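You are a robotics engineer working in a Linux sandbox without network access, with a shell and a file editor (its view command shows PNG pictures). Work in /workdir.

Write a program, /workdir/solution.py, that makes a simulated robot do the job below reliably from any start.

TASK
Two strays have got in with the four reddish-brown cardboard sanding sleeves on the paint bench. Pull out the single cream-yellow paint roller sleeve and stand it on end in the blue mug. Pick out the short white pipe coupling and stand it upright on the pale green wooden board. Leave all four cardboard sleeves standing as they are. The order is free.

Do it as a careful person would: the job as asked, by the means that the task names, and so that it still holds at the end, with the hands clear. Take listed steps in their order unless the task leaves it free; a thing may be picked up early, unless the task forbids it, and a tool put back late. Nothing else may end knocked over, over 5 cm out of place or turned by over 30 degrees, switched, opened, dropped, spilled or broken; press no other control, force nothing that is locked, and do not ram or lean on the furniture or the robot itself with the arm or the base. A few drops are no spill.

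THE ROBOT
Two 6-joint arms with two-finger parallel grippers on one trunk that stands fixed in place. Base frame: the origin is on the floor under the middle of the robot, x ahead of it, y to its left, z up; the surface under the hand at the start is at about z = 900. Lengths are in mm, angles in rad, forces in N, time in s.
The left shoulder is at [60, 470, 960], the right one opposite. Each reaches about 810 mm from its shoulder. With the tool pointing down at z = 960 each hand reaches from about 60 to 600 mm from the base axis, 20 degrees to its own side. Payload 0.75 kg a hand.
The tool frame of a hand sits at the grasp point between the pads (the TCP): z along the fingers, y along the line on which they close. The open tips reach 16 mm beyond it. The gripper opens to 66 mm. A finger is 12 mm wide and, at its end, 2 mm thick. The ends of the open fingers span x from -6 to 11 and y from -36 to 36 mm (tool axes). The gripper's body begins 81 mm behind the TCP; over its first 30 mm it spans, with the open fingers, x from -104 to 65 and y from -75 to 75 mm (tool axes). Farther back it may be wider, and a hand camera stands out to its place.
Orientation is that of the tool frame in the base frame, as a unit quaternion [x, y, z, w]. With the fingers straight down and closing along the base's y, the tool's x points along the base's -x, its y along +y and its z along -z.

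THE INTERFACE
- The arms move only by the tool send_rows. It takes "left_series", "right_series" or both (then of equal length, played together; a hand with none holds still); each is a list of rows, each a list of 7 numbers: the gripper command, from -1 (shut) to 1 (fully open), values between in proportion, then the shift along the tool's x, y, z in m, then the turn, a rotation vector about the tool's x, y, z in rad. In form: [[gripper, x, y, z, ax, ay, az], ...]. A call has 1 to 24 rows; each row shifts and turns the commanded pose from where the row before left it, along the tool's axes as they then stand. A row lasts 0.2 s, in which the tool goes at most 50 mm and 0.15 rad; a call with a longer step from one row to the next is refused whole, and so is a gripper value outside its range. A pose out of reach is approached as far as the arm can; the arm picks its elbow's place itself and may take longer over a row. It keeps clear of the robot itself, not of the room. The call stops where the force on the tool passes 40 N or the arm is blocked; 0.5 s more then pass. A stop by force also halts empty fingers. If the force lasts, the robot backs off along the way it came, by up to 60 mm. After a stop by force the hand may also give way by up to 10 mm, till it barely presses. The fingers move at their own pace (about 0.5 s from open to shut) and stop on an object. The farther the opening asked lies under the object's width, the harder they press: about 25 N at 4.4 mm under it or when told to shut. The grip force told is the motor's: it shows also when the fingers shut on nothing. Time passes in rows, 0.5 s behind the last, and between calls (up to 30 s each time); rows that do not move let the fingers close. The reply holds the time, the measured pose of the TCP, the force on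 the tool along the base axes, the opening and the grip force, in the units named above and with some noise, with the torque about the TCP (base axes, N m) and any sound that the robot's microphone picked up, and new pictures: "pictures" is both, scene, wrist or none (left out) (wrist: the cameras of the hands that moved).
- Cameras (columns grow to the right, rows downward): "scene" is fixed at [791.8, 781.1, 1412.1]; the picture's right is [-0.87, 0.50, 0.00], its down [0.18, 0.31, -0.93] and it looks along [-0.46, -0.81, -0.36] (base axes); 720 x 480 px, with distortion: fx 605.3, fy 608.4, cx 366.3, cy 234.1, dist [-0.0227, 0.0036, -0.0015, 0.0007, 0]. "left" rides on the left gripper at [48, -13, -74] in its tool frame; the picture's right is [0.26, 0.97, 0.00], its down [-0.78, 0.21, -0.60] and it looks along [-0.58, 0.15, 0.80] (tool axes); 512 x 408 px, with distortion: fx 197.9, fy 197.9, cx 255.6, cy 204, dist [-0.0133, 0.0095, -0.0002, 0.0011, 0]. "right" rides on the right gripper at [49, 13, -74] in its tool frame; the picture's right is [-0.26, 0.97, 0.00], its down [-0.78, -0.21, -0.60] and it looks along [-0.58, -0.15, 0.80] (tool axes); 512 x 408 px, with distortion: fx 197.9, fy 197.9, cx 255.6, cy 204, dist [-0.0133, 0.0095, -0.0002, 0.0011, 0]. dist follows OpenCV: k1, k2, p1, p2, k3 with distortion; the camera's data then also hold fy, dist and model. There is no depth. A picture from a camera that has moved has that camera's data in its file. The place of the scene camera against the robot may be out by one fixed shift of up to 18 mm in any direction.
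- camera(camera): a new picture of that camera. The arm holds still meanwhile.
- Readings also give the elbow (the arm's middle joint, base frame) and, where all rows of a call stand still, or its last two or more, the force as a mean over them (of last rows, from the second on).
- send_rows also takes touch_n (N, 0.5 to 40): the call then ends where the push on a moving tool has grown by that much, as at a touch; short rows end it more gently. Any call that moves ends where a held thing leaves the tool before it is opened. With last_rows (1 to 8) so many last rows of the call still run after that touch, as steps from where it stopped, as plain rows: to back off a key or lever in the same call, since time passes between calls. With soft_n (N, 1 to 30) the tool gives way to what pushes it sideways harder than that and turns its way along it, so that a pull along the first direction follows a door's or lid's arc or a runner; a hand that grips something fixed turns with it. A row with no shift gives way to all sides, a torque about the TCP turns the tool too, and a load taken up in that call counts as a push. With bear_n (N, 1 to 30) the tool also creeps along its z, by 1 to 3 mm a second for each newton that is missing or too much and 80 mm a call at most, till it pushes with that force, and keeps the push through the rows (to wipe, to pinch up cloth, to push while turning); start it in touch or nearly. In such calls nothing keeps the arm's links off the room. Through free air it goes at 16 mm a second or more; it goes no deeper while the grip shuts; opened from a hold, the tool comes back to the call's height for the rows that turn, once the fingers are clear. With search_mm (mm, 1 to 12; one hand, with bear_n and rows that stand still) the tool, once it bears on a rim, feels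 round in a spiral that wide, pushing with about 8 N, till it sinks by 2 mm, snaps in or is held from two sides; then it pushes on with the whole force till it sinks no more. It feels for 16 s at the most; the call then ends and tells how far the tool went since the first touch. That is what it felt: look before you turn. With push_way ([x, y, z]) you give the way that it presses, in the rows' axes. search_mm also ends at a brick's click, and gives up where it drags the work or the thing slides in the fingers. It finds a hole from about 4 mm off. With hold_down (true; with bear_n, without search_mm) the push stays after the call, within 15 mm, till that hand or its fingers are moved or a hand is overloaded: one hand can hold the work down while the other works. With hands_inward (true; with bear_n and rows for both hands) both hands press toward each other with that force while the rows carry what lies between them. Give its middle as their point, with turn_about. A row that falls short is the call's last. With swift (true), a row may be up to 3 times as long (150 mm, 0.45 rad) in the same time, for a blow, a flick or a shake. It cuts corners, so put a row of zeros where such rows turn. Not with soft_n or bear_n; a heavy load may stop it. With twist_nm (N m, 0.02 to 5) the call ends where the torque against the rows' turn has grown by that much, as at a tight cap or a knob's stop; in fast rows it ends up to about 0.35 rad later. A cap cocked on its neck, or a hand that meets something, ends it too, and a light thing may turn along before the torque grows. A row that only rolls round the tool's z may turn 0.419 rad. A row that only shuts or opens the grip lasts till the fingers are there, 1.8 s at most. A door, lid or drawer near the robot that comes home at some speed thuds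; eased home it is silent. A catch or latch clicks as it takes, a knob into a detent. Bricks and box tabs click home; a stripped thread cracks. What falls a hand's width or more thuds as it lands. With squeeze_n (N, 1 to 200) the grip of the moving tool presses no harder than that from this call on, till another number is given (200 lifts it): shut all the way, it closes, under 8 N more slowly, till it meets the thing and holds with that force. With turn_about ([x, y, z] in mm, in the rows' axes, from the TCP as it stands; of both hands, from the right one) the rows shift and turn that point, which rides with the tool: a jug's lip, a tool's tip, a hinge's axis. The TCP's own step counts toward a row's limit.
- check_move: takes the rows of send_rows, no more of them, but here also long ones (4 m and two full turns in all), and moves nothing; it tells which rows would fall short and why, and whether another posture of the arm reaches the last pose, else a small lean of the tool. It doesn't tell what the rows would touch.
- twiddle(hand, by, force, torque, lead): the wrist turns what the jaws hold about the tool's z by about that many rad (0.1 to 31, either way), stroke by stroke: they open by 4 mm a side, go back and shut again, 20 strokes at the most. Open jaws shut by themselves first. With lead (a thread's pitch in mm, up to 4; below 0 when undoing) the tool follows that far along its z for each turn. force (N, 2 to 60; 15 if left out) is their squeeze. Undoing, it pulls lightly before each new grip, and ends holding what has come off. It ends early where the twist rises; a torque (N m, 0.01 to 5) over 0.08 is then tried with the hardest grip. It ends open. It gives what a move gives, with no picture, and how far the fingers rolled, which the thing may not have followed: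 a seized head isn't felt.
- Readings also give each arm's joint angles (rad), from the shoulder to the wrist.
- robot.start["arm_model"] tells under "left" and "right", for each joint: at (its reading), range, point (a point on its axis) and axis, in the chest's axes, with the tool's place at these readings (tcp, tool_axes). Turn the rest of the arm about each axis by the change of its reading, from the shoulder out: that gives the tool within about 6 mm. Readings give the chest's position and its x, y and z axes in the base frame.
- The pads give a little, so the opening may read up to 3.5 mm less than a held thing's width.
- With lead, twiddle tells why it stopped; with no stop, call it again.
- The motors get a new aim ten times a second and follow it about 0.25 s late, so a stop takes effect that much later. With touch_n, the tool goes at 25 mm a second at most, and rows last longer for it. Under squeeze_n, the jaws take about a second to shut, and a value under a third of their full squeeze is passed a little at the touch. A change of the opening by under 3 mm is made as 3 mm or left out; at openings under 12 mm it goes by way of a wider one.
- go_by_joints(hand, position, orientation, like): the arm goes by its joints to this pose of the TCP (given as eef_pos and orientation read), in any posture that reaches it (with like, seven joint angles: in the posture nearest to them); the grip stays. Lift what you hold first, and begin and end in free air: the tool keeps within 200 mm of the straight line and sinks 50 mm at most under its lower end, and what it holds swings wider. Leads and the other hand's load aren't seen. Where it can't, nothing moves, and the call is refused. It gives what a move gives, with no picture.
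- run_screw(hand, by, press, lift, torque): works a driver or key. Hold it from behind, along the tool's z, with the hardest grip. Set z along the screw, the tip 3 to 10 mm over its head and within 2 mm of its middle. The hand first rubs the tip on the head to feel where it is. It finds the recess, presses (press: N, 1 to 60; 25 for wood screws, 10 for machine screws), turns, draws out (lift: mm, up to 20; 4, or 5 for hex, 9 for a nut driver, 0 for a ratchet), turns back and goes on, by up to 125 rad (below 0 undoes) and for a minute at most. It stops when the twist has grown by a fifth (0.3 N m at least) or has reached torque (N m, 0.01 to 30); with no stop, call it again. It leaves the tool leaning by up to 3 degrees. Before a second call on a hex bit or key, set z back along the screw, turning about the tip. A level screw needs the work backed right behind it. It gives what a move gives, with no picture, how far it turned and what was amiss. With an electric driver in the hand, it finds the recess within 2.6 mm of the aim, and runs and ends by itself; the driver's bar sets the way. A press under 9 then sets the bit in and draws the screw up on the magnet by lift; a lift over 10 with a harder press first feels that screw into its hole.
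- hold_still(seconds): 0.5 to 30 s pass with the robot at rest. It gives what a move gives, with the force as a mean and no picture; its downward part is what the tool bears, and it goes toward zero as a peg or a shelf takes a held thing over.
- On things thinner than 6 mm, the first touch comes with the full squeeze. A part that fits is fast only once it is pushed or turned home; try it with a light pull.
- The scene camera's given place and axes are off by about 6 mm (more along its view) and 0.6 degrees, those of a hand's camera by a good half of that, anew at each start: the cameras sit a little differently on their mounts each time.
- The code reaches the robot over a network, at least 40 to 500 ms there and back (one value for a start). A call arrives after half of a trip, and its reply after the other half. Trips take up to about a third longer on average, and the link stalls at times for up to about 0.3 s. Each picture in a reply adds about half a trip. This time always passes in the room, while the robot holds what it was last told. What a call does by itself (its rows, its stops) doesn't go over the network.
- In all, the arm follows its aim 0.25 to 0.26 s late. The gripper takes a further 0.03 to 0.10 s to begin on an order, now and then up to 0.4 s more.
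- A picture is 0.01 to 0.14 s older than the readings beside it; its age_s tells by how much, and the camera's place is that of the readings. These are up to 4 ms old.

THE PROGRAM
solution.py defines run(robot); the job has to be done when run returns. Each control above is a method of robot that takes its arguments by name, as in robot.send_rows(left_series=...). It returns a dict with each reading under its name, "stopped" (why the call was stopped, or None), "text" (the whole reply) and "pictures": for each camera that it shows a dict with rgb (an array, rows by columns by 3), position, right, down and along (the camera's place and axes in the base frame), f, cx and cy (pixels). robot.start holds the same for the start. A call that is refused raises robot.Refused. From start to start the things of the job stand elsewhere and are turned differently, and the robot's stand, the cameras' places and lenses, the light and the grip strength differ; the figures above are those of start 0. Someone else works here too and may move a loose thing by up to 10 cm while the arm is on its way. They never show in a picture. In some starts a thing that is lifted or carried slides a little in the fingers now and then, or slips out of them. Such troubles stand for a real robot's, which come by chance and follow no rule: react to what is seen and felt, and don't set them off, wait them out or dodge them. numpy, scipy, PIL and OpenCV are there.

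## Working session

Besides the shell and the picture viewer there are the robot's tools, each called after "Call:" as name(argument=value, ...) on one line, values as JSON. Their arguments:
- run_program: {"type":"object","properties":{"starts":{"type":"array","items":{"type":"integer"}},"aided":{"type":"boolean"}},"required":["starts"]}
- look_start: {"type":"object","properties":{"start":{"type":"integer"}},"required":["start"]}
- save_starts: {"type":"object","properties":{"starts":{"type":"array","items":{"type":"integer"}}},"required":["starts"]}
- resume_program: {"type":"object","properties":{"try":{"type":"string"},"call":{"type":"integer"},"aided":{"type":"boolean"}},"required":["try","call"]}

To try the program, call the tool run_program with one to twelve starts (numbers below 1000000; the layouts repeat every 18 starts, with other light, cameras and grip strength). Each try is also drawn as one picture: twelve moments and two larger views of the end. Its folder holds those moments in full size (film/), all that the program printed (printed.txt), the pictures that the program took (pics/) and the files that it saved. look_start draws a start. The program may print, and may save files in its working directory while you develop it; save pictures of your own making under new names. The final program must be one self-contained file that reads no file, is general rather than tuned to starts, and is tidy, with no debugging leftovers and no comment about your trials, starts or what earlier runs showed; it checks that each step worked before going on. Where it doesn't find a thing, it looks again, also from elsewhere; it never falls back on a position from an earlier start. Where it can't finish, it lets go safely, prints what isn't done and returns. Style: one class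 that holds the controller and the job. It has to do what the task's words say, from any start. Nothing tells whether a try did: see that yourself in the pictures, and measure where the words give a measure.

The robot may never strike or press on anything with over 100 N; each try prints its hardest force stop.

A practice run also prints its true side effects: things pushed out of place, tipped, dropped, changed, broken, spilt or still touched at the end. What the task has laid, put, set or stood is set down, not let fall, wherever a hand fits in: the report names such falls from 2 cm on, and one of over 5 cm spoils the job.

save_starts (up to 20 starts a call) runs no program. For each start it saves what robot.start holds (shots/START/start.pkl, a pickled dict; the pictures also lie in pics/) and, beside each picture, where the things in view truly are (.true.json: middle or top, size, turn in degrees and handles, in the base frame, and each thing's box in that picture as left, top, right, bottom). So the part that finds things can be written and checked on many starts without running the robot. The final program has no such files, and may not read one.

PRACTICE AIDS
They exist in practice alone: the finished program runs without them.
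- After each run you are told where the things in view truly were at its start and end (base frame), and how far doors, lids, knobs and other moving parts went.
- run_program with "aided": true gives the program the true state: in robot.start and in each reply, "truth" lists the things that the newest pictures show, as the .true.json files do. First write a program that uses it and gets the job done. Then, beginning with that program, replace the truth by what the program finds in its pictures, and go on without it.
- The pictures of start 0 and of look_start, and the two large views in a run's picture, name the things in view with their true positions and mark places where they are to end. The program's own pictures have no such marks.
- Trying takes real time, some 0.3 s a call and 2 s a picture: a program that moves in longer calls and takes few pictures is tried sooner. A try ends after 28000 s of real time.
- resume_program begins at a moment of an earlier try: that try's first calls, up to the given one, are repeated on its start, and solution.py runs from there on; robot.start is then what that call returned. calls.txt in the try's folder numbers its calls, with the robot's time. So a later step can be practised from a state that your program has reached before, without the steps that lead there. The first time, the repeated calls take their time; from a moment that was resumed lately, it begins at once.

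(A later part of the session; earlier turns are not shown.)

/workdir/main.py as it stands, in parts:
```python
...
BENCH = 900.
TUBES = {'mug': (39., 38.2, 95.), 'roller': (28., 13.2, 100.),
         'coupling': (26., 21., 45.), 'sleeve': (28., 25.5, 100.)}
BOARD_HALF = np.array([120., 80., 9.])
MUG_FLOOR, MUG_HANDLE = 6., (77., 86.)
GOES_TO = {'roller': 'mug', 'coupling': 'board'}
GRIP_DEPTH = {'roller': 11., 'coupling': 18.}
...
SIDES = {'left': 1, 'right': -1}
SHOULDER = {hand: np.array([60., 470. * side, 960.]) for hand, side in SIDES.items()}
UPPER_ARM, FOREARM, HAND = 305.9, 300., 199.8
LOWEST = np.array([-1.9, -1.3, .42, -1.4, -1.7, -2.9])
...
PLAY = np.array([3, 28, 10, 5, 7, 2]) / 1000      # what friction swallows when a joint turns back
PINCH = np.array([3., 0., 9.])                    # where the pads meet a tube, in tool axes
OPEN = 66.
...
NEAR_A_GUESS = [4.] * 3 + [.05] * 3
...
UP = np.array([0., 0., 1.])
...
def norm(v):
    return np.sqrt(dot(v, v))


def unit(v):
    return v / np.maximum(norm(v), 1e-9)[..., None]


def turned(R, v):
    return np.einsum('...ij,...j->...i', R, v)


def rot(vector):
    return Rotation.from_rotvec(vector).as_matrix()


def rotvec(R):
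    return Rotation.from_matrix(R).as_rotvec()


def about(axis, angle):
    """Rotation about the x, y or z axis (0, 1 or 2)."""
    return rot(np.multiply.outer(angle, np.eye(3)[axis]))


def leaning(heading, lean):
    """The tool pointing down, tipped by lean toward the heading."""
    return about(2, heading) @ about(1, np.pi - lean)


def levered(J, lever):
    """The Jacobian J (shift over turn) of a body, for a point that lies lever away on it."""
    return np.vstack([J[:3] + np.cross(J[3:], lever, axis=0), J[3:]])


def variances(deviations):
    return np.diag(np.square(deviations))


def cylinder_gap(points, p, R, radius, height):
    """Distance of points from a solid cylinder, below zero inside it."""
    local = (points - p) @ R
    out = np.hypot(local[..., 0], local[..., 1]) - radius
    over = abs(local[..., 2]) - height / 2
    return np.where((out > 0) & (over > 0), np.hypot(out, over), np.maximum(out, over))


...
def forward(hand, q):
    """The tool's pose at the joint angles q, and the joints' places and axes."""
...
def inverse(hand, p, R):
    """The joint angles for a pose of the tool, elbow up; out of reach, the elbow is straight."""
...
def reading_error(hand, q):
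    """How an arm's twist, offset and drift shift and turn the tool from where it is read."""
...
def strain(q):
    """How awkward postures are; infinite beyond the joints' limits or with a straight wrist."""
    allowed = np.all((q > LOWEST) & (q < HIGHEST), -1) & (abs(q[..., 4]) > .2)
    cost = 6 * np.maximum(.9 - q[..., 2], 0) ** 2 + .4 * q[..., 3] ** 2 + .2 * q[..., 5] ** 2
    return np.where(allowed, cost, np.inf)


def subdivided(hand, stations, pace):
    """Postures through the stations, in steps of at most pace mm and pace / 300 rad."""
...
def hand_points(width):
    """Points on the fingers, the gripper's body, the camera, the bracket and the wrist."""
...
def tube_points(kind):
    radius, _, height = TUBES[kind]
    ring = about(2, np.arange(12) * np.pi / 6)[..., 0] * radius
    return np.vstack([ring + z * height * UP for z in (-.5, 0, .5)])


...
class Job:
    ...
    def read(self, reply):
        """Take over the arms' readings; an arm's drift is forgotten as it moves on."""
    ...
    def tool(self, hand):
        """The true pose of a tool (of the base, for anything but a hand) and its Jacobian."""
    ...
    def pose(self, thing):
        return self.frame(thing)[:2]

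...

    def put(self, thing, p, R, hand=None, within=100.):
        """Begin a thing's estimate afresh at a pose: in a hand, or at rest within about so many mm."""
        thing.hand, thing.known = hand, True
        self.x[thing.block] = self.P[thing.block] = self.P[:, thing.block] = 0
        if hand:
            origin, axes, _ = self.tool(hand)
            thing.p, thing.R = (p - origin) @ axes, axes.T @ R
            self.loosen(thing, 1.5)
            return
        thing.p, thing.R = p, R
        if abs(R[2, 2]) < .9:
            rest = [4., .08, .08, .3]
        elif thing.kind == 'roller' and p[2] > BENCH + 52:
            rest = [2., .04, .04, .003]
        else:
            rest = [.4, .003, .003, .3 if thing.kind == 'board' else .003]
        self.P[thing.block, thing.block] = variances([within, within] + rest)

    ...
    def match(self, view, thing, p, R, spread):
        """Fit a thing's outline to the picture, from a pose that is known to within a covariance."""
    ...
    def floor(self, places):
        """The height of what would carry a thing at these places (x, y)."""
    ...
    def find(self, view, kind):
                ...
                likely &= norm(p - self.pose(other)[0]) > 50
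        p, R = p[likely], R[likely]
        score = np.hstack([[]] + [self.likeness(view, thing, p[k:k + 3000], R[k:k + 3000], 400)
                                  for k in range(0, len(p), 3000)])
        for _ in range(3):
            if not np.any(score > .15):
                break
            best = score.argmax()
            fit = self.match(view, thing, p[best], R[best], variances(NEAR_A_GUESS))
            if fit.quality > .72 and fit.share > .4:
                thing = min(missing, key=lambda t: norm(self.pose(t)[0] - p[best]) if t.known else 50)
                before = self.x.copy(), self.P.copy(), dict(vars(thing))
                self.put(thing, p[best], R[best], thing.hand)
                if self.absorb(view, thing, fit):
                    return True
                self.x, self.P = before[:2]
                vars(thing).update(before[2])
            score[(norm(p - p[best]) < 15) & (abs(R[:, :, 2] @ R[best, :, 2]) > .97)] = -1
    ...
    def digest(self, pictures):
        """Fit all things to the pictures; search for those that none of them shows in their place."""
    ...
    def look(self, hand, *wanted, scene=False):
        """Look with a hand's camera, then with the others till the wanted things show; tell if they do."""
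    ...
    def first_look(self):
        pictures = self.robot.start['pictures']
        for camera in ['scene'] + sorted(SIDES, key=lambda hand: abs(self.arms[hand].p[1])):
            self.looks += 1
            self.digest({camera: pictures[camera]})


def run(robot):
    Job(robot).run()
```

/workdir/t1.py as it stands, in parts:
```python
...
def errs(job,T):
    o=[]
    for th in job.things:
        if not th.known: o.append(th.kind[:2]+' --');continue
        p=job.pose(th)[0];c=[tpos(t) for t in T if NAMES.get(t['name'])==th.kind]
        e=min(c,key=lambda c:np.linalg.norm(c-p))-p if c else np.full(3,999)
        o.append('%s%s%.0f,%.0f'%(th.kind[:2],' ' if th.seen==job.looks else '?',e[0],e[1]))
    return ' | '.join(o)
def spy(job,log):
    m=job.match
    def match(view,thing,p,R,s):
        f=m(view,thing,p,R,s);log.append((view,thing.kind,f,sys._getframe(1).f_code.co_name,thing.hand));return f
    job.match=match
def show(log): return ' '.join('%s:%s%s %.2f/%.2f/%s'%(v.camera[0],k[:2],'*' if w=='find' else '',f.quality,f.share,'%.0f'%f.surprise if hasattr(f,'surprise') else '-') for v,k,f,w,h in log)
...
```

View /workdir/pics/a.png

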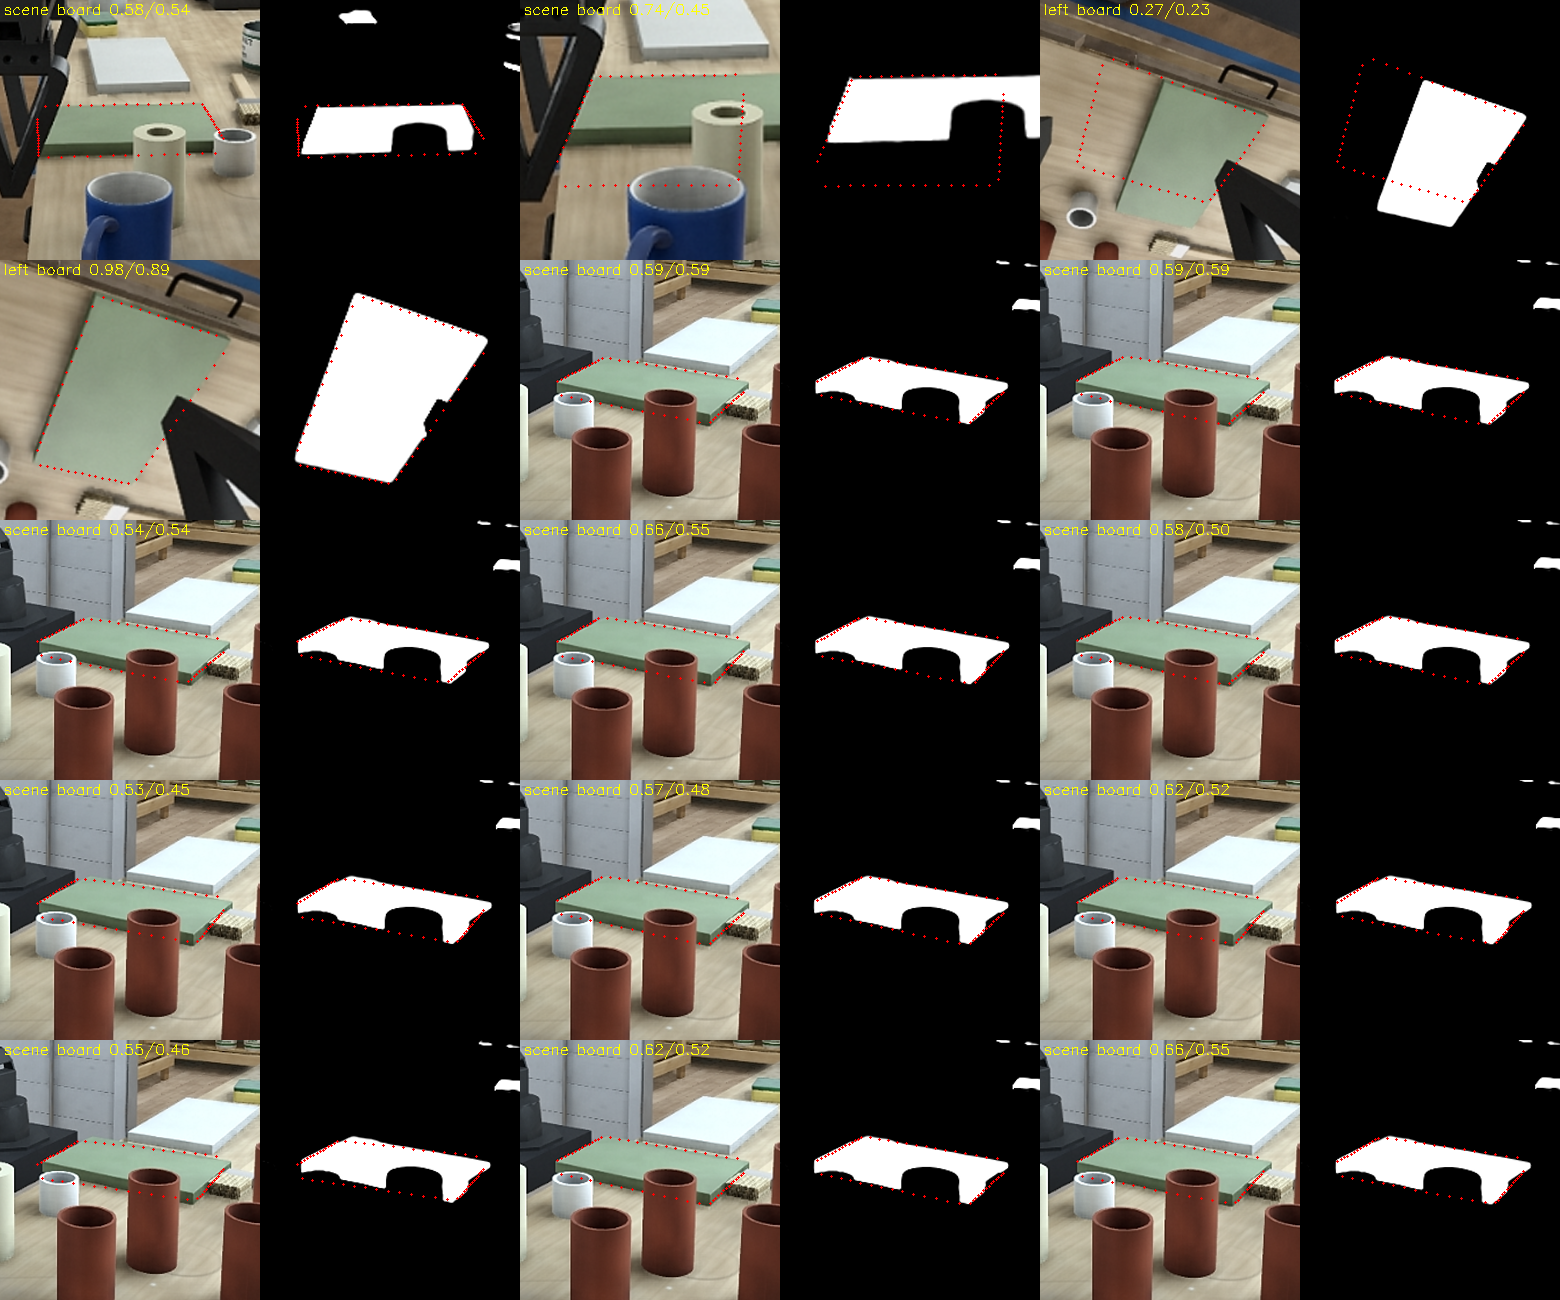

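```bash
cd /workdir; python3 - <<'E'
s=open('main.py').read()
s=s.replace('''            fit = self.match(view, thing, p[best], R[best], variances(NEAR_A_GUESS))
''','''            ray, spread = p[best] - view.eye, variances(NEAR_A_GUESS)
            rise = levered(view.J, ray)[2]
            spread[:3, :3] += np.outer(ray, ray) * (rise @ self.P @ rise) / (ray[2] ** 2 + 100 ** 2)
            fit = self.match(view, thing, p[best], R[best], spread)
''')
s=s.replace("hand=None, within=100.","hand=None, within=200.")
open('main.py','w').write(s)
E
python3 t1.py $(seq 0 57) | awk '/--|[2-9][0-9],|,-?[2-9][0-9]/'
cat > t5.py <<'E'
from t1 import *
for d in sys.argv[1:]:
    if d=='-v': continue
    L=pickle.load(open(f'runs/{d}/log.pkl','rb'));s=L[0][3];job=M.Job(NS(start=s));log=[];spy(job,log);job.first_look();T={}
    for h,p,R,r in L:
        for t in r.get('truth',[]): T[t['name'] if t['name']!='sanding sleeve' else str(t['centre'])]=t
        job.read(r)
        if h in r['pictures']:
            log.clear();t=time.time();job.looks+=1;job.digest(r['pictures']);print(h[0],'%.1fs'%(time.time()-t),errs(job,T.values()))
            if '-v' in sys.argv: print('      ',show(log))
E
python3 t5.py 005_start0 005_start4 | cut -c1-330
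```

```text
3 0.9s mu?-21,29 | ro?-20,27 | bo?-17,16 | co?-19,19 | sl?-20,18 | sl?-20,20 | sl?-22,21 | sl?-21,21
7 0.9s mu?-7,27 | ro?-6,19 | bo?-6,12 | co?-6,14 | sl?-8,19 | sl?-7,15 | sl?-7,17 | sl?-7,20
10 1.3s mu -- | ro?-7,3 | bo?-8,-2 | co?-5,1 | sl?-10,2 | sl?-9,6 | sl?-7,3 | sl?-8,6
11 1.7s mu?-2,-2 | ro?-1,-3 | bo -- | co?-1,-4 | sl?-0,-6 | sl?-1,-4 | sl?-1,-6 | sl?0,-10
32 1.7s mu?-9,-4 | ro?-10,-2 | bo?-11,-2 | co -- | sl?-10,1 | sl?-12,1 | sl?-10,4 | sl?-8,7
33 2.1s mu?3,-5 | ro?1,-4 | bo?-1,-6 | co -- | sl?-4,-1 | sl?0,-3 | sl?-2,-2 | sl?-4,-2
41 0.9s mu -- | ro?-1,11 | bo?-1,6 | co?-1,9 | sl?-4,9 | sl?-3,11 | sl?-2,10 | sl?-2,13
r 0.3s mu 1,-4 | ro -1,-2 | bo -4,-5 | co -2,-3 | sl -4,0 | sl -3,-1 | sl?-3,1 | sl -2,-1
r 0.2s mu?-0,-4 | ro -1,-3 | bo?-3,-5 | co?-2,-4 | sl -5,-2 | sl -3,-2 | sl -4,-0 | sl -2,-1
r 0.3s mu 0,-3 | ro 0,-4 | bo -3,-5 | co -2,-3 | sl -4,-1 | sl -2,-2 | sl -4,-0 | sl -2,-1
r 0.4s mu?-0,-3 | ro 0,-3 | bo?-3,-5 | co -2,-3 | sl -5,-1 | sl -3,-1 | sl -4,0 | sl -2,-1
r 0.2s mu?0,-3 | ro?0,-3 | bo -3,-5 | co -1,-3 | sl -5,-1 | sl -3,-1 | sl?-4,0 | sl -2,-1
r 0.3s mu 0,-3 | ro 0,-3 | bo?-2,-5 | co -1,-3 | sl -5,-1 | sl -2,-1 | sl -4,0 | sl -2,-1
r 0.3s mu 0,-3 | ro 0,-3 | bo?-2,-4 | co -1,-3 | sl -5,-1 | sl -3,-1 | sl -4,0 | sl -2,-1
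r 0.2s mu?0,-3 | ro 0,-3 | bo?-2,-4 | co -1,-3 | sl?-5,-1 | sl?-3,-1 | sl -4,-0 | sl -2,-1
r 0.3s mu?0,-3 | ro 0,-3 | bo?-2,-4 | co -1,-2 | sl -5,-1 | sl -3,-1 | sl -4,-0 | sl -2,-1
r 0.2s mu 0,-3 | ro 0,-3 | bo?-2,-4 | co?-1,-2 | sl?-5,-1 | sl?-3,-1 | sl -4,-0 | sl -2,-1
r 0.3s mu?0,-3 | ro 0,-3 | bo?-2,-4 | co -1,-2 | sl -5,-1 | sl -3,-1 | sl -4,-0 | sl -2,-1
r 0.2s mu?0,-3 | ro?0,-3 | bo?-2,-4 | co?-1,-2 | sl?-5,-1 | sl -3,-1 | sl -4,-0 | sl -2,-1
r 0.7s mu 0,-3 | ro 0,-2 | bo?-2,-4 | co -1,-2 | sl -5,-1 | sl -3,-1 | sl -0,1 | sl -0,1
r 0.9s mu?0,-2 | ro 0,-2 | bo?-2,-4 | co?-1,-2 | sl -6,-1 | sl -3,-2 | sl -5,-1 | sl -2,-1
l 0.3s mu -1,-0 | ro -1,0 | bo -2,-1 | co -2,0 | sl -6,1 | sl -3,1 | sl -5,2 | sl -2,2
l 0.2s mu?-1,-0 | ro?-1,0 | bo -2,-2 | co -2,0 | sl -6,1 | sl -4,1 | sl -5,2 | sl -3,2
l 0.3s mu?-1,0 | ro -1,0 | bo -2,-1 | co -2,0 | sl -1,0 | sl -4,1 | sl -5,2 | sl -3,2
l 0.4s mu?-1,0 | ro?-1,1 | bo -3,-1 | co -2,1 | sl -4,3 | sl -8,2 | sl -6,3 | sl -3,3
l 0.3s mu -1,1 | ro -1,1 | bo -3,-1 | co -2,1 | sl -4,3 | sl -8,2 | sl?-6,3 | sl -3,3
l 0.2s mu?-1,1 | ro?-1,1 | bo -3,-1 | co -2,1 | sl -5,3 | sl -8,2 | sl -6,3 | sl -4,3
l 0.2s mu -1,1 | ro -1,1 | bo?-3,-1 | co -2,1 | sl -4,3 | sl -7,3 | sl -6,4 | sl -3,4
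l 0.3s mu -1,1 | ro -1,1 | bo -4,-1 | co -2,2 | sl?-4,3 | sl?-7,3 | sl?-6,5 | sl -4,4
l 0.3s mu -1,1 | ro -1,2 | bo -4,-1 | co -2,2 | sl -4,4 | sl?-7,3 | sl -6,5 | sl -4,4
l 0.2s mu?-1,2 | ro?-1,2 | bo?-4,-0 | co?-3,2 | sl -4,4 | sl -7,4 | sl?-6,5 | sl -3,4
l 0.3s mu -1,2 | ro -1,2 | bo -4,-0 | co -3,2 | sl -4,4 | sl -7,4 | sl?-6,5 | sl -3,4
l 0.3s mu?-2,2 | ro -1,2 | bo -4,-0 | co -3,2 | sl -4,4 | sl -8,4 | sl -6,5 | sl -3,5
l 0.3s mu?-1,2 | ro -1,2 | bo -4,0 | co -3,2 | sl -4,4 | sl -8,5 | sl?-6,5 | sl -3,5
l 0.4s mu -1,2 | ro -1,2 | bo -5,-4 | co -3,2 | sl -4,4 | sl -8,5 | sl -6,6 | sl -3,5
r 0.2s mu -0,-0 | ro -3,-2 | bo -3,-3 | co?-2,-6 | sl -3,-1 | sl -4,-3 | sl -5,-1 | sl -5,-3
r 0.3s mu?-1,-0 | ro -3,-2 | bo?-3,-3 | co -2,-3 | sl -4,-1 | sl -5,-3 | sl -6,-2 | sl?-5,-3
r 0.2s mu -1,-1 | ro -3,-2 | bo?-3,-3 | co?-2,-3 | sl -4,-1 | sl -5,-3 | sl -6,-2 | sl?-5,-3
r 0.3s mu -1,-1 | ro -3,-2 | bo?-3,-3 | co -3,-3 | sl -4,-1 | sl -5,-3 | sl -7,-2 | sl -6,-5
r 0.3s mu -1,-1 | ro -3,-2 | bo?-3,-3 | co?-3,-3 | sl -4,-1 | sl -5,-3 | sl -7,-2 | sl?-6,-5
r 0.3s mu -1,-1 | ro -3,-2 | bo?-3,-3 | co?-3,-3 | sl -4,-1 | sl?-5,-3 | sl -7,-2 | sl?-6,-4
r 0.2s mu -1,-0 | ro -3,-2 | bo?-3,-3 | co?-3,-3 | sl -4,-1 | sl?-5,-3 | sl -7,-2 | sl?-6,-5
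r 0.2s mu?-1,-0 | ro?-3,-2 | bo -3,-4 | co?-3,-3 | sl -4,-1 | sl -5,-4 | sl -7,-3 | sl -7,-5
r 0.3s mu -2,-1 | ro -3,-2 | bo?-3,-4 | co -3,-3 | sl -4,-1 | sl -5,-4 | sl -8,-3 | sl?-7,-5
r 0.3s mu -1,-1 | ro -2,-2 | bo?-3,-4 | co -2,-3 | sl -4,-1 | sl -5,-4 | sl?-7,-3 | sl -6,-5
r 0.5s mu -1,-0 | ro -2,-2 | bo?-3,-4 | co?-2,-3 | sl -4,-1 | sl -5,-4 | sl -7,-3 | sl?-6,-5
r 0.2s mu -1,-0 | ro -2,-2 | bo?-3,-4 | co?-2,-3 | sl -4,-1 | sl?-5,-4 | sl -7,-3 | sl?-6,-5
r 0.3s mu -1,-0 | ro -2,-2 | bo -3,-5 | co -2,-3 | sl -4,-1 | sl -5,-4 | sl -7,-3 | sl?-6,-5
r 0.3s mu -1,-0 | ro -2,-2 | bo?-3,-5 | co?-2,-3 | sl -4,-1 | sl -5,-4 | sl -7,-3 | sl -6,-5
l 0.3s mu?-1,1 | ro?-2,-1 | bo -3,-5 | co -3,-2 | sl -4,-0 | sl -5,-3 | sl?-8,-1 | sl -6,-4
l 0.3s mu?-1,1 | ro -2,-1 | bo -2,-4 | co -2,-2 | sl?-4,-0 | sl -5,-2 | sl -8,-1 | sl -6,-4
l 0.3s mu?-1,1 | ro -3,-0 | bo -2,-4 | co -3,-2 | sl -6,-2 | sl -5,-2 | sl -8,-1 | sl -6,-3
l 0.4s mu?-1,1 | ro?-2,-0 | bo -2,-4 | co -2,-2 | sl -5,1 | sl -5,-2 | sl -8,-0 | sl -6,-3
l 0.2s mu?-1,1 | ro?-2,-1 | bo -2,-4 | co -2,-2 | sl -5,-0 | sl?-5,-2 | sl?-8,-0 | sl -6,-3
l 0.2s mu?-1,1 | ro?-2,-0 | bo -2,-4 | co -2,-2 | sl -5,-0 | sl -5,-2 | sl?-8,-0 | sl -6,-3
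l 0.2s mu?-1,2 | ro -3,-0 | bo -2,-4 | co -2,-2 | sl?-5,0 | sl -5,-2 | sl -7,-0 | sl -6,-3
l 0.2s mu?-1,1 | ro?-3,-0 | bo -2,-4 | co -2,-2 | sl?-5,0 | sl?-5,-2 | sl?-7,-0 | sl -6,-3
l 0.3s mu?-1,2 | ro -3,-0 | bo -2,-4 | co -2,-2 | sl?-5,0 | sl -5,-1 | sl -7,0 | sl -6,-3
l 0.1s mu?-1,2 | ro?-3,-0 | bo -2,-4 | co -2,-2 | sl?-5,0 | sl?-5,-2 | sl?-7,-0 | sl?-6,-3
l 0.2s mu?-1,2 | ro -3,-0 | bo -2,-4 | co -2,-2 | sl -4,0 | sl -5,-1 | sl -8,0 | sl -6,-3
l 0.3s mu?-1,2 | ro?-3,-0 | bo -2,-4 | co -2,-2 | sl?-4,0 | sl -5,-1 | sl -8,0 | sl -6,-3
l 0.2s mu?-1,2 | ro -3,-0 | bo -2,-3 | co -2,-2 | sl?-5,0 | sl -5,-1 | sl -8,0 | sl -6,-3
l 0.3s mu?-1,2 | ro?-3,0 | bo -2,-3 | co -2,-2 | sl -5,0 | sl -5,-1 | sl?-8,0 | sl -6,-3
```

```bash
cd /workdir; python3 - <<'E'
s=open('main.py').read()
a=s.index('def run(robot):')
s=s[:a].rstrip()+'''

    # ------------------------------------------------------------------ moving

    def joints(self, hand, p, R):
        """The joint readings at which the tool truly has the pose p, R."""
        error = reading_error(hand, inverse(hand, p, R)) @ self.x[self.arms[hand].errors]
        return inverse(hand, p - error[..., :3], rot(-error[..., 3:]) @ R)

    def within_reach(self, hand, p, R):
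        """The point p, drawn in toward the shoulder as far as the tool needs to get there."""
        for _ in range(100):
            if self.joints(hand, p, R)[2] > LOWEST[2]:
                break
            p = p - 3 * unit((p - HAND * R[:, 2] - SHOULDER[hand]) * [1, 1, 0])
        return p

    def send(self, hand, aims, pictures='none'):
        """Command a series of postures and a rest; raise if the arm is stopped or loses its load."""
        arm = self.arms[hand]
        path = subdivided(hand, [arm.aim, *aims], 40)
        p, R = forward(hand, np.vstack([path, path[-1]]))[:2]
        back = R[:-1].swapaxes(1, 2)
        rows = np.c_[np.full(len(back), 2 * arm.opening / OPEN - 1),
                     turned(back, np.diff(p, axis=0)) / 1000, rotvec(back @ R[1:])].round(7)
        for first in range(0, len(rows), 24):
            reply = self.robot.send_rows(**{hand + '_series': rows[first:first + 24].tolist()}, pictures=pictures)
            self.read(reply)
            arm.aim = arm.q if reply['stopped'] else path[min(first + 24, len(path) - 1)]
            load = arm.load
            if load and arm.width < 2 * TUBES[load.kind][0] - 14:
                self.lose(hand)
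                raise RuntimeError(f'the {load.kind} is not in the fingers')
            if reply['stopped']:
                raise RuntimeError(f'the {hand} arm was stopped: {reply["stopped"]}')
        return reply

    def follow(self, hand, stations, pace):
        """Go through the postures, leading each joint by as much as its friction holds it back."""
        arm = self.arms[hand]
        lead, farthest, aims = arm.aim - arm.q, arm.q, []
        for q in subdivided(hand, [arm.q, *stations], pace)[1:]:
            turns_back = (farthest - q) * arm.side > .002
            arm.side = np.where(turns_back, -arm.side, arm.side)
            lead = lead + turns_back * arm.side * PLAY
            farthest = np.where((q - farthest) * arm.side > 0, q, farthest)
            aims.append(q + lead)
        arm.parked = False
        self.send(hand, aims)

    def glide(self, hand, p, R, within=1.5):
        """Go straight to a pose, and correct the tool's place till it is within so many mm of it."""
        for _ in range(5):
            here, axes, _ = self.tool(hand)
            shares = np.linspace(0, 1, int(norm(p - here) / 25) + 2)[1:, None]
            self.follow(hand, self.joints(hand, here + shares * (p - here),
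                                          rot(shares * rotvec(R @ axes.T)) @ axes), 14)
            here, axes, _ = self.tool(hand)
            if norm((p - here) * [1, 1, .7]) < within and norm(rotvec(R @ axes.T)) < within / 100:
                break

    def clearance(self, points, ignoring):
        """For each set of points, its least distance from the bench and from the things on it."""
        gap = points[..., 2] - BENCH
        for thing in self.things:
            if not thing.known or thing.hand or any(thing is t for t in ignoring):
                continue
            p, R = self.pose(thing)
            if thing.kind == 'board':
                gap = np.minimum(gap, norm(np.maximum(abs((points - p) @ R) - BOARD_HALF, 0)))
                continue
            gap = np.minimum(gap, cylinder_gap(points, p, R, *TUBES[thing.kind][::2]))
            if thing.kind == 'mug':     # its handle may point any way
                gap = np.minimum(gap, np.maximum(cylinder_gap(points, p - 4 * UP, R, *MUG_HANDLE), 7))
        return gap.min(-1)

    def travel(self, hand, p, R):
        """Go to a pose: up, across at the lowest level that is clear of everything, and down."""
        arm = self.arms[hand]
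        shape = hand_points(arm.width)
        if arm.load:
            centre, axes = self.grip(arm.load)
            shape = np.vstack([shape, centre + tube_points(arm.load.kind) @ axes.T])
        ends = [self.tool(hand)[:2], (p, R)]
        for level in max(ends[0][0][2], p[2]) + np.arange(0, 240, 12):
            tops = [self.within_reach(hand, np.r_[end[:2], level], axes) for end, axes in ends]
            across = [self.joints(hand, top, axes) for top, (_, axes) in zip(tops, ends)]
            path = subdivided(hand, across, 15)
            places, turns = forward(hand, path)[:2]
            error = reading_error(hand, path) @ self.x[arm.errors]
            points = (places + error[:, :3])[:, None] + shape @ (rot(error[:, 3:]) @ turns).swapaxes(1, 2)
            high = arm.load or points[..., 2].min() > BENCH + 115 or norm(tops[1] - tops[0]) < 60
            if high and self.clearance(points, []).min() > 12:
                break
        if level > ends[0][0][2] + 10:
            self.glide(hand, tops[0], ends[0][1], within=8)
        self.follow(hand, across[1:], 20 if arm.load else 30)
        self.glide(hand, p, R, within=4)

    def park(self, hand):
        """Take a hand out of the way, with its camera turned to the work."""
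        side = SIDES[hand]
        if not self.arms[hand].parked:
            self.travel(hand, np.array([270., 410. * side, 1170.]), leaning(-.7 * side, .1))
            self.arms[hand].parked = True

    def take_turn(self, hand):
        self.park(next(other for other in SIDES if other != hand))

    def set_fingers(self, hand, opening):
        self.arms[hand].opening = min(opening, OPEN)
        self.send(hand, [self.arms[hand].aim])

    def lose(self, hand):
        """Note that the load has left the fingers, and may have rolled or toppled."""
        arm = self.arms[hand]
        load, arm.load, arm.opening = arm.load, None, OPEN
        self.put(load, np.r_[self.pose(load)[0][:2], BENCH + TUBES[load.kind][2] / 2], np.eye(3))
        load.dropped = True

    # ------------------------------------------------------------------ planning

    def best_hold(self, hand, grip, centres, frames, ways, ignoring):
        """The cost, place, orientation and index of the best tool pose that holds a tube at one of its poses.

        The tube may spin about its axis. The pose has to be reachable and clear also when shifted by each
        of the ways, given as mm upward and mm back along the fingers.
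        """
        spins = about(2, np.arange(24) * np.pi / 12) @ grip[1].T
        R = (np.array(frames)[:, None] @ spins).reshape(-1, 3, 3)
        p = np.repeat(centres, 24, 0) - R @ grip[0]
        shifted = [p + up * UP - back * R[..., 2] for up, back in ways]
        cost = np.max([strain(self.joints(hand, place, R)) for place in shifted], 0)
        cost += 10 * R[:, 2, 1] ** 2 + np.where(R[:, 2, 2] > .1, np.inf, 0) + .25 * (np.arange(len(p)) >= 24)
        fine = np.flatnonzero(np.isfinite(cost))
        shape = hand_points(OPEN) @ R[fine].swapaxes(1, 2)
        gap = np.min([self.clearance(place[fine, None] + shape, ignoring) for place in shifted], 0)
        cost[fine] += np.where(gap < 3, np.inf, (np.maximum(22 - gap, 0) / 8) ** 2)
        best = cost.argmin()
        return SimpleNamespace(cost=cost[best], p=p[best], R=R[best], index=best // 24)

    def seats(self, load, base):
        """Points on which a load may be stood: on its base or, without one, free ones on the bench."""
        if base is None:
            places = np.mgrid[340:620:30, -240:241:30, BENCH:BENCH + 1].reshape(3, -1).T
            board = self.floor(np.repeat(places[:, :2], 4, 0) + np.tile([[45, 45], [45, -45], [-45, 45], [-45, -45]], (len(places), 1)))
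            free = (self.clearance(places[:, None] + 80 * UP, [load]) > 60) & np.all(board.reshape(-1, 4) == BENCH, 1)
            places = places[free]
            return places[np.argsort(norm(places - [430, 0, BENCH]))[:6]]
        p, R = self.pose(base)
        if base.kind == 'mug':
            return np.array([[*p[:2], BENCH + MUG_FLOOR]])
        offsets = np.array([[0, 0, 0], [55, 25, 0], [55, -25, 0], [-55, 25, 0], [-55, -25, 0]])
        return p + BOARD_HALF[2] * UP + offsets @ R.T

    def hover(self, base):
        """How far over its seat a load waits before it is lowered."""
        return TUBES['mug'][2] - MUG_FLOOR + 16 if base and base.kind == 'mug' else 24

    def best_stand(self, hand, load, grip, base):
        """The best tool pose for standing a load, held in this grip, on its base."""
        centres = self.seats(load, base) + TUBES[load.kind][2] / 2 * UP
        ignoring = [load, base] if base and base.kind == 'mug' else [load]
        return self.best_hold(hand, grip, centres, [np.eye(3)] * len(centres),
                              [(0, 0), (self.hover(base), 0)], ignoring)

    def plan(self, load, keep=None):
        """Choose the hand and grip for taking a load to its base, or else to a free place nearer by."""
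        p, R = self.pose(load)
        frames = [R] if R[2, 2] > .9 else [R, R @ about(0, np.pi)]
        for base in (self.named[GOES_TO[load.kind]], None):
            plans = []
            for hand in SIDES:
                for lean in np.radians(np.arange(0, 81, 6) if R[2, 2] > .9 else np.arange(-48, 91, 8)):
                    axes = leaning(0, lean).T
                    grip = PINCH - (TUBES[load.kind][2] / 2 - GRIP_DEPTH[load.kind]) * axes[:, 2], axes
                    take = self.best_hold(hand, grip, [p] * len(frames), frames,
                                          [(0, 0), (0, 40), (0, 90), (15, 0)], [load])
                    if np.isfinite(take.cost):
                        take.cost += self.best_stand(hand, load, grip, base).cost + ((lean - .45) / .5) ** 2
                        take.cost -= hand == keep
                        take.hand, take.base, take.offset = hand, base, take.p - p
                        plans.append(take)
            best = min(plans, key=lambda plan: plan.cost, default=None)
            if best and np.isfinite(best.cost):
                return best
        raise RuntimeError(f'the {load.kind} is out of reach or hemmed in')

    # ------------------------------------------------------------------ the job

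    def search(self, thing):
        """Look for a thing from one place after another, first around where it was last seen."""
        spots = [self.pose(thing)[0]] * 2 if thing.known else []
        spots += [np.array([x, y, BENCH]) for x, y in ((480, -150), (480, 200), (400, -380), (400, 400), (680, 0))]
        for count, spot in enumerate(spots):
            hand = 'left' if (spot[1] > 0) != (count == 1) else 'right'
            way = unit((spot - SHOULDER[hand] * [1, .4, 1]) * [1, 1, 0])
            R = leaning(np.arctan2(way[1], way[0]), .15)
            self.take_turn(hand)
            self.travel(hand, self.within_reach(hand, np.r_[(spot - 130 * way)[:2], BENCH + 230], R), R)
            if count == 2:
                thing.known = False
            if self.look(hand, thing, scene=True):
                return
        raise RuntimeError(f'the {thing.kind} is nowhere to be seen')

    def pick(self, load):
        """Take hold of a load, looking at it again and again on the way; return the hand and the base."""
        hand = None
        for _ in range(5):
            plan, planned = self.plan(load, hand), self.pose(load)[0]
            hand = plan.hand
            self.take_turn(hand)
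            self.travel(hand, self.within_reach(hand, plan.p - 115 * plan.R[:, 2], plan.R), plan.R)
            if not self.look(hand, load, scene=True):
                self.search(load)
            elif norm(self.pose(load)[0] - planned) < 12 and self.close_in(load, plan):
                break
        else:
            raise RuntimeError(f'the fingers could not be brought round the {load.kind}')
        p, R = self.pose(load)
        self.arms[hand].load = load
        self.put(load, p, R @ about(0, np.pi * plan.index), hand)
        self.set_fingers(hand, 0)
        return hand, plan.base

    def close_in(self, load, plan):
        """Bring the open fingers round a load in steps; back off if it is no longer seen in its place."""
        hand, R = plan.hand, plan.R
        for back, within in ((62, 3), (32, 1.5), (0, 1.5)):
            before = self.pose(load)[0]
            self.glide(hand, before + plan.offset - back * R[:, 2], R, within)
            if not self.look(hand, load) or norm(self.pose(load)[0] - before) > 7:
                self.glide(hand, self.tool(hand)[0] - (70 - back) * R[:, 2], R, 6)
                return False
        p = self.pose(load)[0] + plan.offset
        if norm(p - self.tool(hand)[0]) > 2:
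            self.glide(hand, p, R)
        return True

    def tool_for(self, hand, foot):
        """The tool pose near the present one that holds the load upright with its lower end at foot."""
        load = self.arms[hand].load
        centre, axes = self.grip(load)
        R = self.tool(hand)[1]
        axis = R @ axes[:, 2]
        R = rot(unit(np.cross(axis, UP)) * np.arccos(min(axis[2], 1))) @ R
        return foot + TUBES[load.kind][2] / 2 * UP - R @ centre, R

    def stand(self, hand, base):
        """Carry the load over its base, or over a free place, and lower it there."""
        load, hover = self.arms[hand].load, self.hover(base)
        wanted = [load, base] if base else [load]
        for attempt in range(6):
            stand = self.best_stand(hand, load, self.grip(load), base)
            if not np.isfinite(stand.cost):
                raise RuntimeError(f'the {load.kind} cannot be stood there in this grip')
            seat = self.seats(load, base)[stand.index]
            self.travel(hand, stand.p + hover * UP, stand.R)
            for height in (hover, hover - 6, *([hover - 36] if hover > 50 else []), 8):
                if not self.look(hand, *wanted, scene=height == hover) and height >= hover - 6:
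                    break
                now = self.seats(load, base)[stand.index] if base else seat
                if norm(now - seat) > 8:
                    break
                seat = now
                self.glide(hand, *self.tool_for(hand, seat + height * UP))
            else:
                self.glide(hand, *self.tool_for(hand, seat - 1.5 * UP), within=5)
                return
        raise RuntimeError(f'the {load.kind} could not be brought over its place')

    def release(self, hand):
        """Open the fingers round the standing load and draw the hand up and back."""
        arm = self.arms[hand]
        load, arm.load = arm.load, None
        p = self.pose(load)[0]
        self.put(load, np.r_[p[:2], self.floor(p[None, :2])[0] + TUBES[load.kind][2] / 2], np.eye(3), within=3)
        self.set_fingers(hand, OPEN)
        p, R, _ = self.tool(hand)
        self.glide(hand, self.within_reach(hand, p + 40 * UP - 10 * R[:, 2], R), R, 8)
        self.glide(hand, self.within_reach(hand, p + 50 * UP - 80 * R[:, 2], R), R, 8)
        if not self.look(hand, load, scene=True):
            load.dropped = True
            self.search(load)

    def in_place(self, load):
        """Whether a load stands upright where the task wants it."""
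        base = self.named[GOES_TO[load.kind]]
        if load.hand or not (load.known and base.known):
            return False
        (p, R), (centre, axes) = self.pose(load), self.pose(base)
        if base.kind == 'mug':
            return abs(R[2, 2]) > .97 and norm((p - centre)[:2]) < 14 and p[2] < centre[2] + 18
        return abs(R[2, 2]) > .99 and np.all(abs((p - centre) @ axes)[:2] < BOARD_HALF[:2] - 26)

    def transfer(self, load):
        for thing in (load, self.named[GOES_TO[load.kind]]):
            if not thing.known:
                self.search(thing)
        hand, base = self.pick(load)
        p, R, _ = self.tool(hand)
        self.glide(hand, self.within_reach(hand, p + 25 * UP, R), R, 8)
        self.look(hand, load)
        self.stand(hand, base)
        self.release(hand)

    def run(self):
        self.first_look()
        for kind in GOES_TO:
            self.transfer(self.named[kind])
        for hand in SIDES:
            self.park(hand)
        print([self.in_place(self.named[kind]) for kind in GOES_TO])


def run(robot):
    Job(robot).run()
'''
open('main.py','w').write(s)
E
cat > devtail.py <<'E'


# ======================= dev only
import pickle, sys, traceback, time as _time
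_NAMES={'small roller sleeve':'roller','mug':'mug','drain coupling':'coupling','sanding sleeve':'sleeve','old painted drawer front':'board'}
class _Rec:
    def __init__(s,r): s.r=r;s.start=r.start;s.Refused=r.Refused;s.log=[('start',{},r.start)];s.T={};s.t=0;s.note(r.start)
    def note(s,o):
        s.t=o.get('time_s',s.t)
        for t in o.get('truth',[]):
            if t['name'] in _NAMES and t['name']!='sanding sleeve' and 'centre' in t: s.T[_NAMES[t['name']]]=t
    def __getattr__(s,n):
        def f(**k):
            o=getattr(s.r,n)(**k);s.log.append((n,k,o));s.note(o);return o
        return f
def instrument(job,rec,out):
    np.set_printoptions(suppress=True,linewidth=200,precision=1);fits=[]
    def w(*a): print('#%d %.0fs'%(len(rec.log)-1,rec.t),*a,file=out,flush=True)
    def wrap(n,pre=None,post=None):
        f=getattr(job,n)
        def g(*a,**k):
            if pre: pre(*a,**k)
            r=f(*a,**k)
            if post: post(r,*a,**k)
            return r
        setattr(job,n,g)
    wrap('match',post=lambda f,v,t,*a:fits.append((v.camera,t.kind,f,sys._getframe(2).f_code.co_name)))
    def dig(r,pics):
        o=[]
        for k in('mug','roller','board','coupling'):
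            t=job.named[k]
            if not t.known: o.append(k[:2]+' --');continue
            p,R=job.pose(t);e=''
            if k in rec.T:
                c=np.array(rec.T[k]['centre'],float)
                if k=='mug': a=np.radians(rec.T[k].get('yaw',0));c[:2]-=19*np.array([np.cos(a),np.sin(a)])
                e=' e%.0f,%.0f,%.0f'%tuple(c-p)
            o.append('%s%s%.0f,%.0f,%.0f%s%s'%(k[:2],' ' if t.seen==job.looks else '?',*p,' t%.1f'%np.degrees(np.arccos(min(1,abs(R[2,2])))) if abs(R[2,2])<.9999 else '',e))
            if t.hand:
                c,A=job.grip(t);d=(c-PINCH)@A;o.append('grip depth %.1f off %.1f y %.1f lean %.1f roll %.1f'%(TUBES[k][2]/2+d[2],np.cross([0,1,0],A[:,2])@(c-PINCH),(c-A[:,2]*d[2])[1],np.degrees(np.arctan2(-A[0,2],-A[2,2])),np.degrees(A[1,2])))
        w('LOOK',' | '.join(o),'| sl',sum(t.kind=='sleeve' and t.known for t in job.things))
        w('     ',' '.join('%s:%s%s%.0f/%.0f/%s'%(c[0],k[:2],'*' if n=='find' else '',99*f.quality,99*f.share,'%.0f'%f.surprise if hasattr(f,'surprise') else '-') for c,k,f,n in fits if k!='sleeve' or n=='find' and f.quality>.7));fits.clear()
    wrap('digest',post=dig)
    n0=[0]
    def gl(r,h,p,R,within=1.5):
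        a,B,_=job.tool(h);w('  glide',h[0],p,'err',a-p,'%.1fdeg'%np.degrees(norm(rotvec(R@B.T))),'n',len(rec.log)-n0[0],'F',rec.log[-1][2].get(h+'_contact_force'),'w',job.arms[h].width)
    wrap('glide',pre=lambda *a,**k:n0.__setitem__(0,len(rec.log)),post=gl)
    wrap('travel',pre=lambda h,p,R:w('travel',h,p))
    wrap('plan',post=lambda r,*a:w('PLAN',a[0].kind,r.hand,'cost %.1f'%r.cost,'tilt %.0f az %.0f'%(np.degrees(np.arccos(-r.R[2,2])),np.degrees(np.arctan2(-r.R[0,1],r.R[1,1]))),r.base and r.base.kind,job.joints(r.hand,r.p,r.R)*57.3))
    wrap('set_fingers',post=lambda r,h,o:w('FINGERS',o,job.arms[h].width,rec.log[-1][2].get(h+'_finger_force')))
    for n in('search','pick','stand','release','lose','recover'):
        if hasattr(job,n): wrap(n,pre=lambda *a,n=n,**k:w(n.upper(),*[getattr(x,'kind',x) for x in a]))
def run(robot):
    rec=_Rec(robot);out=open('dev.txt','w');job=Job(rec);instrument(job,rec,out)
    try: job.run()
    except Exception: traceback.print_exc(file=out);print('EXC',traceback.format_exc()[-300:])
    out.close()
    for n,k,o in rec.log:
        for c in o.get('pictures',{}).values(): c['rgb']=cv2.imencode('.png',c['rgb'])[1]
    pickle.dump(rec.log,open('log.pkl','wb'))
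E
cat > build.sh <<'E'
#!/bin/bash
cd /workdir; if [ "$1" = clean ]; then cp main.py solution.py; else cat main.py devtail.py > solution.py; fi; python3 -c "import solution"
E
chmod +x build.sh; ./build.sh dev
cat > t6.py <<'E'
from t1 import *
for i in map(int,sys.argv[1:]):
    s=pickle.load(open(f'shots/{i}/start.pkl','rb'));job=M.Job(NS(start=s));job.first_look();o=[]
    for k in M.GOES_TO:
        t=time.time()
        if not(job.named[k].known and job.named[M.GOES_TO[k]].known): continue
        r=job.plan(job.named[k]);o.append('%s %s cost %.1f tilt %.0f az %.0f %s %s %.1fs'%(k,r.hand,r.cost,np.degrees(np.arccos(-r.R[2,2])),np.degrees(np.arctan2(-r.R[0,1],r.R[1,1])),r.base and r.base.kind,(job.joints(r.hand,r.p,r.R)*57.3).round(),time.time()-t))
    print(i,' | '.join(o))
E
python3 t6.py $(seq 0 17)
```

```text
0 roller right cost 0.0 tilt 24 az 45 mug [38. 25. 77.  3. 54. -8.] 0.1s | coupling left cost 0.8 tilt 36 az -60 board [-56.  53.  45.   1.  47.   6.] 0.2s
1 roller right cost 0.0 tilt 30 az 30 mug [30. 39. 56.  0. 55. -1.] 0.1s | coupling left cost 2.0 tilt 48 az -45 board [-47.  61.  37.   2.  35.  -3.] 0.1s
2 roller right cost 0.0 tilt 30 az 45 mug [52. 37. 59. -4. 54.  8.] 0.2s | coupling left cost 0.7 tilt 36 az -30 board [-39.  53.  47.   7.  44. -12.] 0.1s
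3 roller right cost 0.7 tilt 48 az 30 mug [34. 34. 73. -7. 26.  9.] 0.1s | coupling left cost 4.0 tilt 60 az -45 board [-36.  69.  29. -20.  24.  23.] 0.1s
4 roller right cost 0.0 tilt 24 az 45 mug [42. 28. 72.  0. 56. -7.] 0.2s | coupling left cost 0.5 tilt 24 az -45 board [-44.  33.  77.  -1.  46.   1.] 0.2s
5 roller right cost 0.0 tilt 24 az 60 mug [ 44.  34.  63.   7.  59. -21.] 0.2s | coupling left cost 0.5 tilt 24 az -45 board [-53.  37.  71.   2.  48.  -9.] 0.2s
6 roller right cost 0.0 tilt 24 az 45 mug [41. 28. 71.  1. 58. -4.] 0.1s | coupling left cost 0.5 tilt 24 az -45 board [-46.  33.  76.  -5.  48.   3.] 0.2s
7 roller right cost 0.4 tilt 42 az 30 mug [27. 45. 50.  3. 43. -4.] 0.1s | coupling left cost 8.4 tilt 66 az -15 board [-42.  68.  33.  60.  29. -68.] 0.1s
8 roller right cost 0.2 tilt 36 az 60 mug [ 51.  34.  67.   6.  46. -13.] 0.1s | coupling left cost 0.5 tilt 24 az -45 board [-39.  48.  51.  -1.  57.   8.] 0.2s
9 roller right cost 3.7 tilt 36 az 45 mug [ 38.  39.  58.   6.  46. -12.] 0.1s | coupling left cost 0.5 tilt 24 az -45 board [-40.  48.  51.  -1.  57.  10.] 0.2s
10 coupling left cost 0.5 tilt 24 az -45 board [-40.  36.  71.  -1.  49.   8.] 0.2s
11 roller right cost 0.0 tilt 24 az 45 mug [45. 35. 60. -2. 62.  2.] 0.2s
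12 roller right cost 0.6 tilt 30 az 105 mug [ 47.  41.  52.  27.  71. -63.] 0.2s | coupling left cost 0.5 tilt 24 az -45 board [-46.  11. 107.   1.  39.  -3.] 0.2s
13 roller right cost 0.0 tilt 30 az 30 mug [33. 37. 59. -3. 54.  3.] 0.1s | coupling right cost 4.2 tilt 54 az 15 board [ 45.  66.  30. -39.  41.  49.] 0.1s
14 roller right cost 0.0 tilt 24 az 30 mug [38. 40. 52. -4. 64.  8.] 0.1s | coupling left cost 0.7 tilt 36 az -45 board [-44.  51.  50.   2.  43.   2.] 0.2s
15 roller right cost 0.0 tilt 24 az 45 mug [37. 30. 69.  5. 57. -9.] 0.1s | coupling left cost 0.9 tilt 42 az -45 board [-50.  53.  49.   6.  37.  -9.] 0.2s
16 roller right cost 0.0 tilt 30 az 45 mug [53. 37. 59. -5. 54. 10.] 0.2s | coupling left cost 0.5 tilt 24 az -30 board [-37.  43.  60.   2.  54.  -7.] 0.2s
17 roller right cost 0.0 tilt 24 az 15 mug [24. 31. 67. -5. 59. 10.] 0.1s | coupling right cost 0.7 tilt 24 az 45 board [ 37.  47.  53.   3.  57. -10.] 0.1s
```

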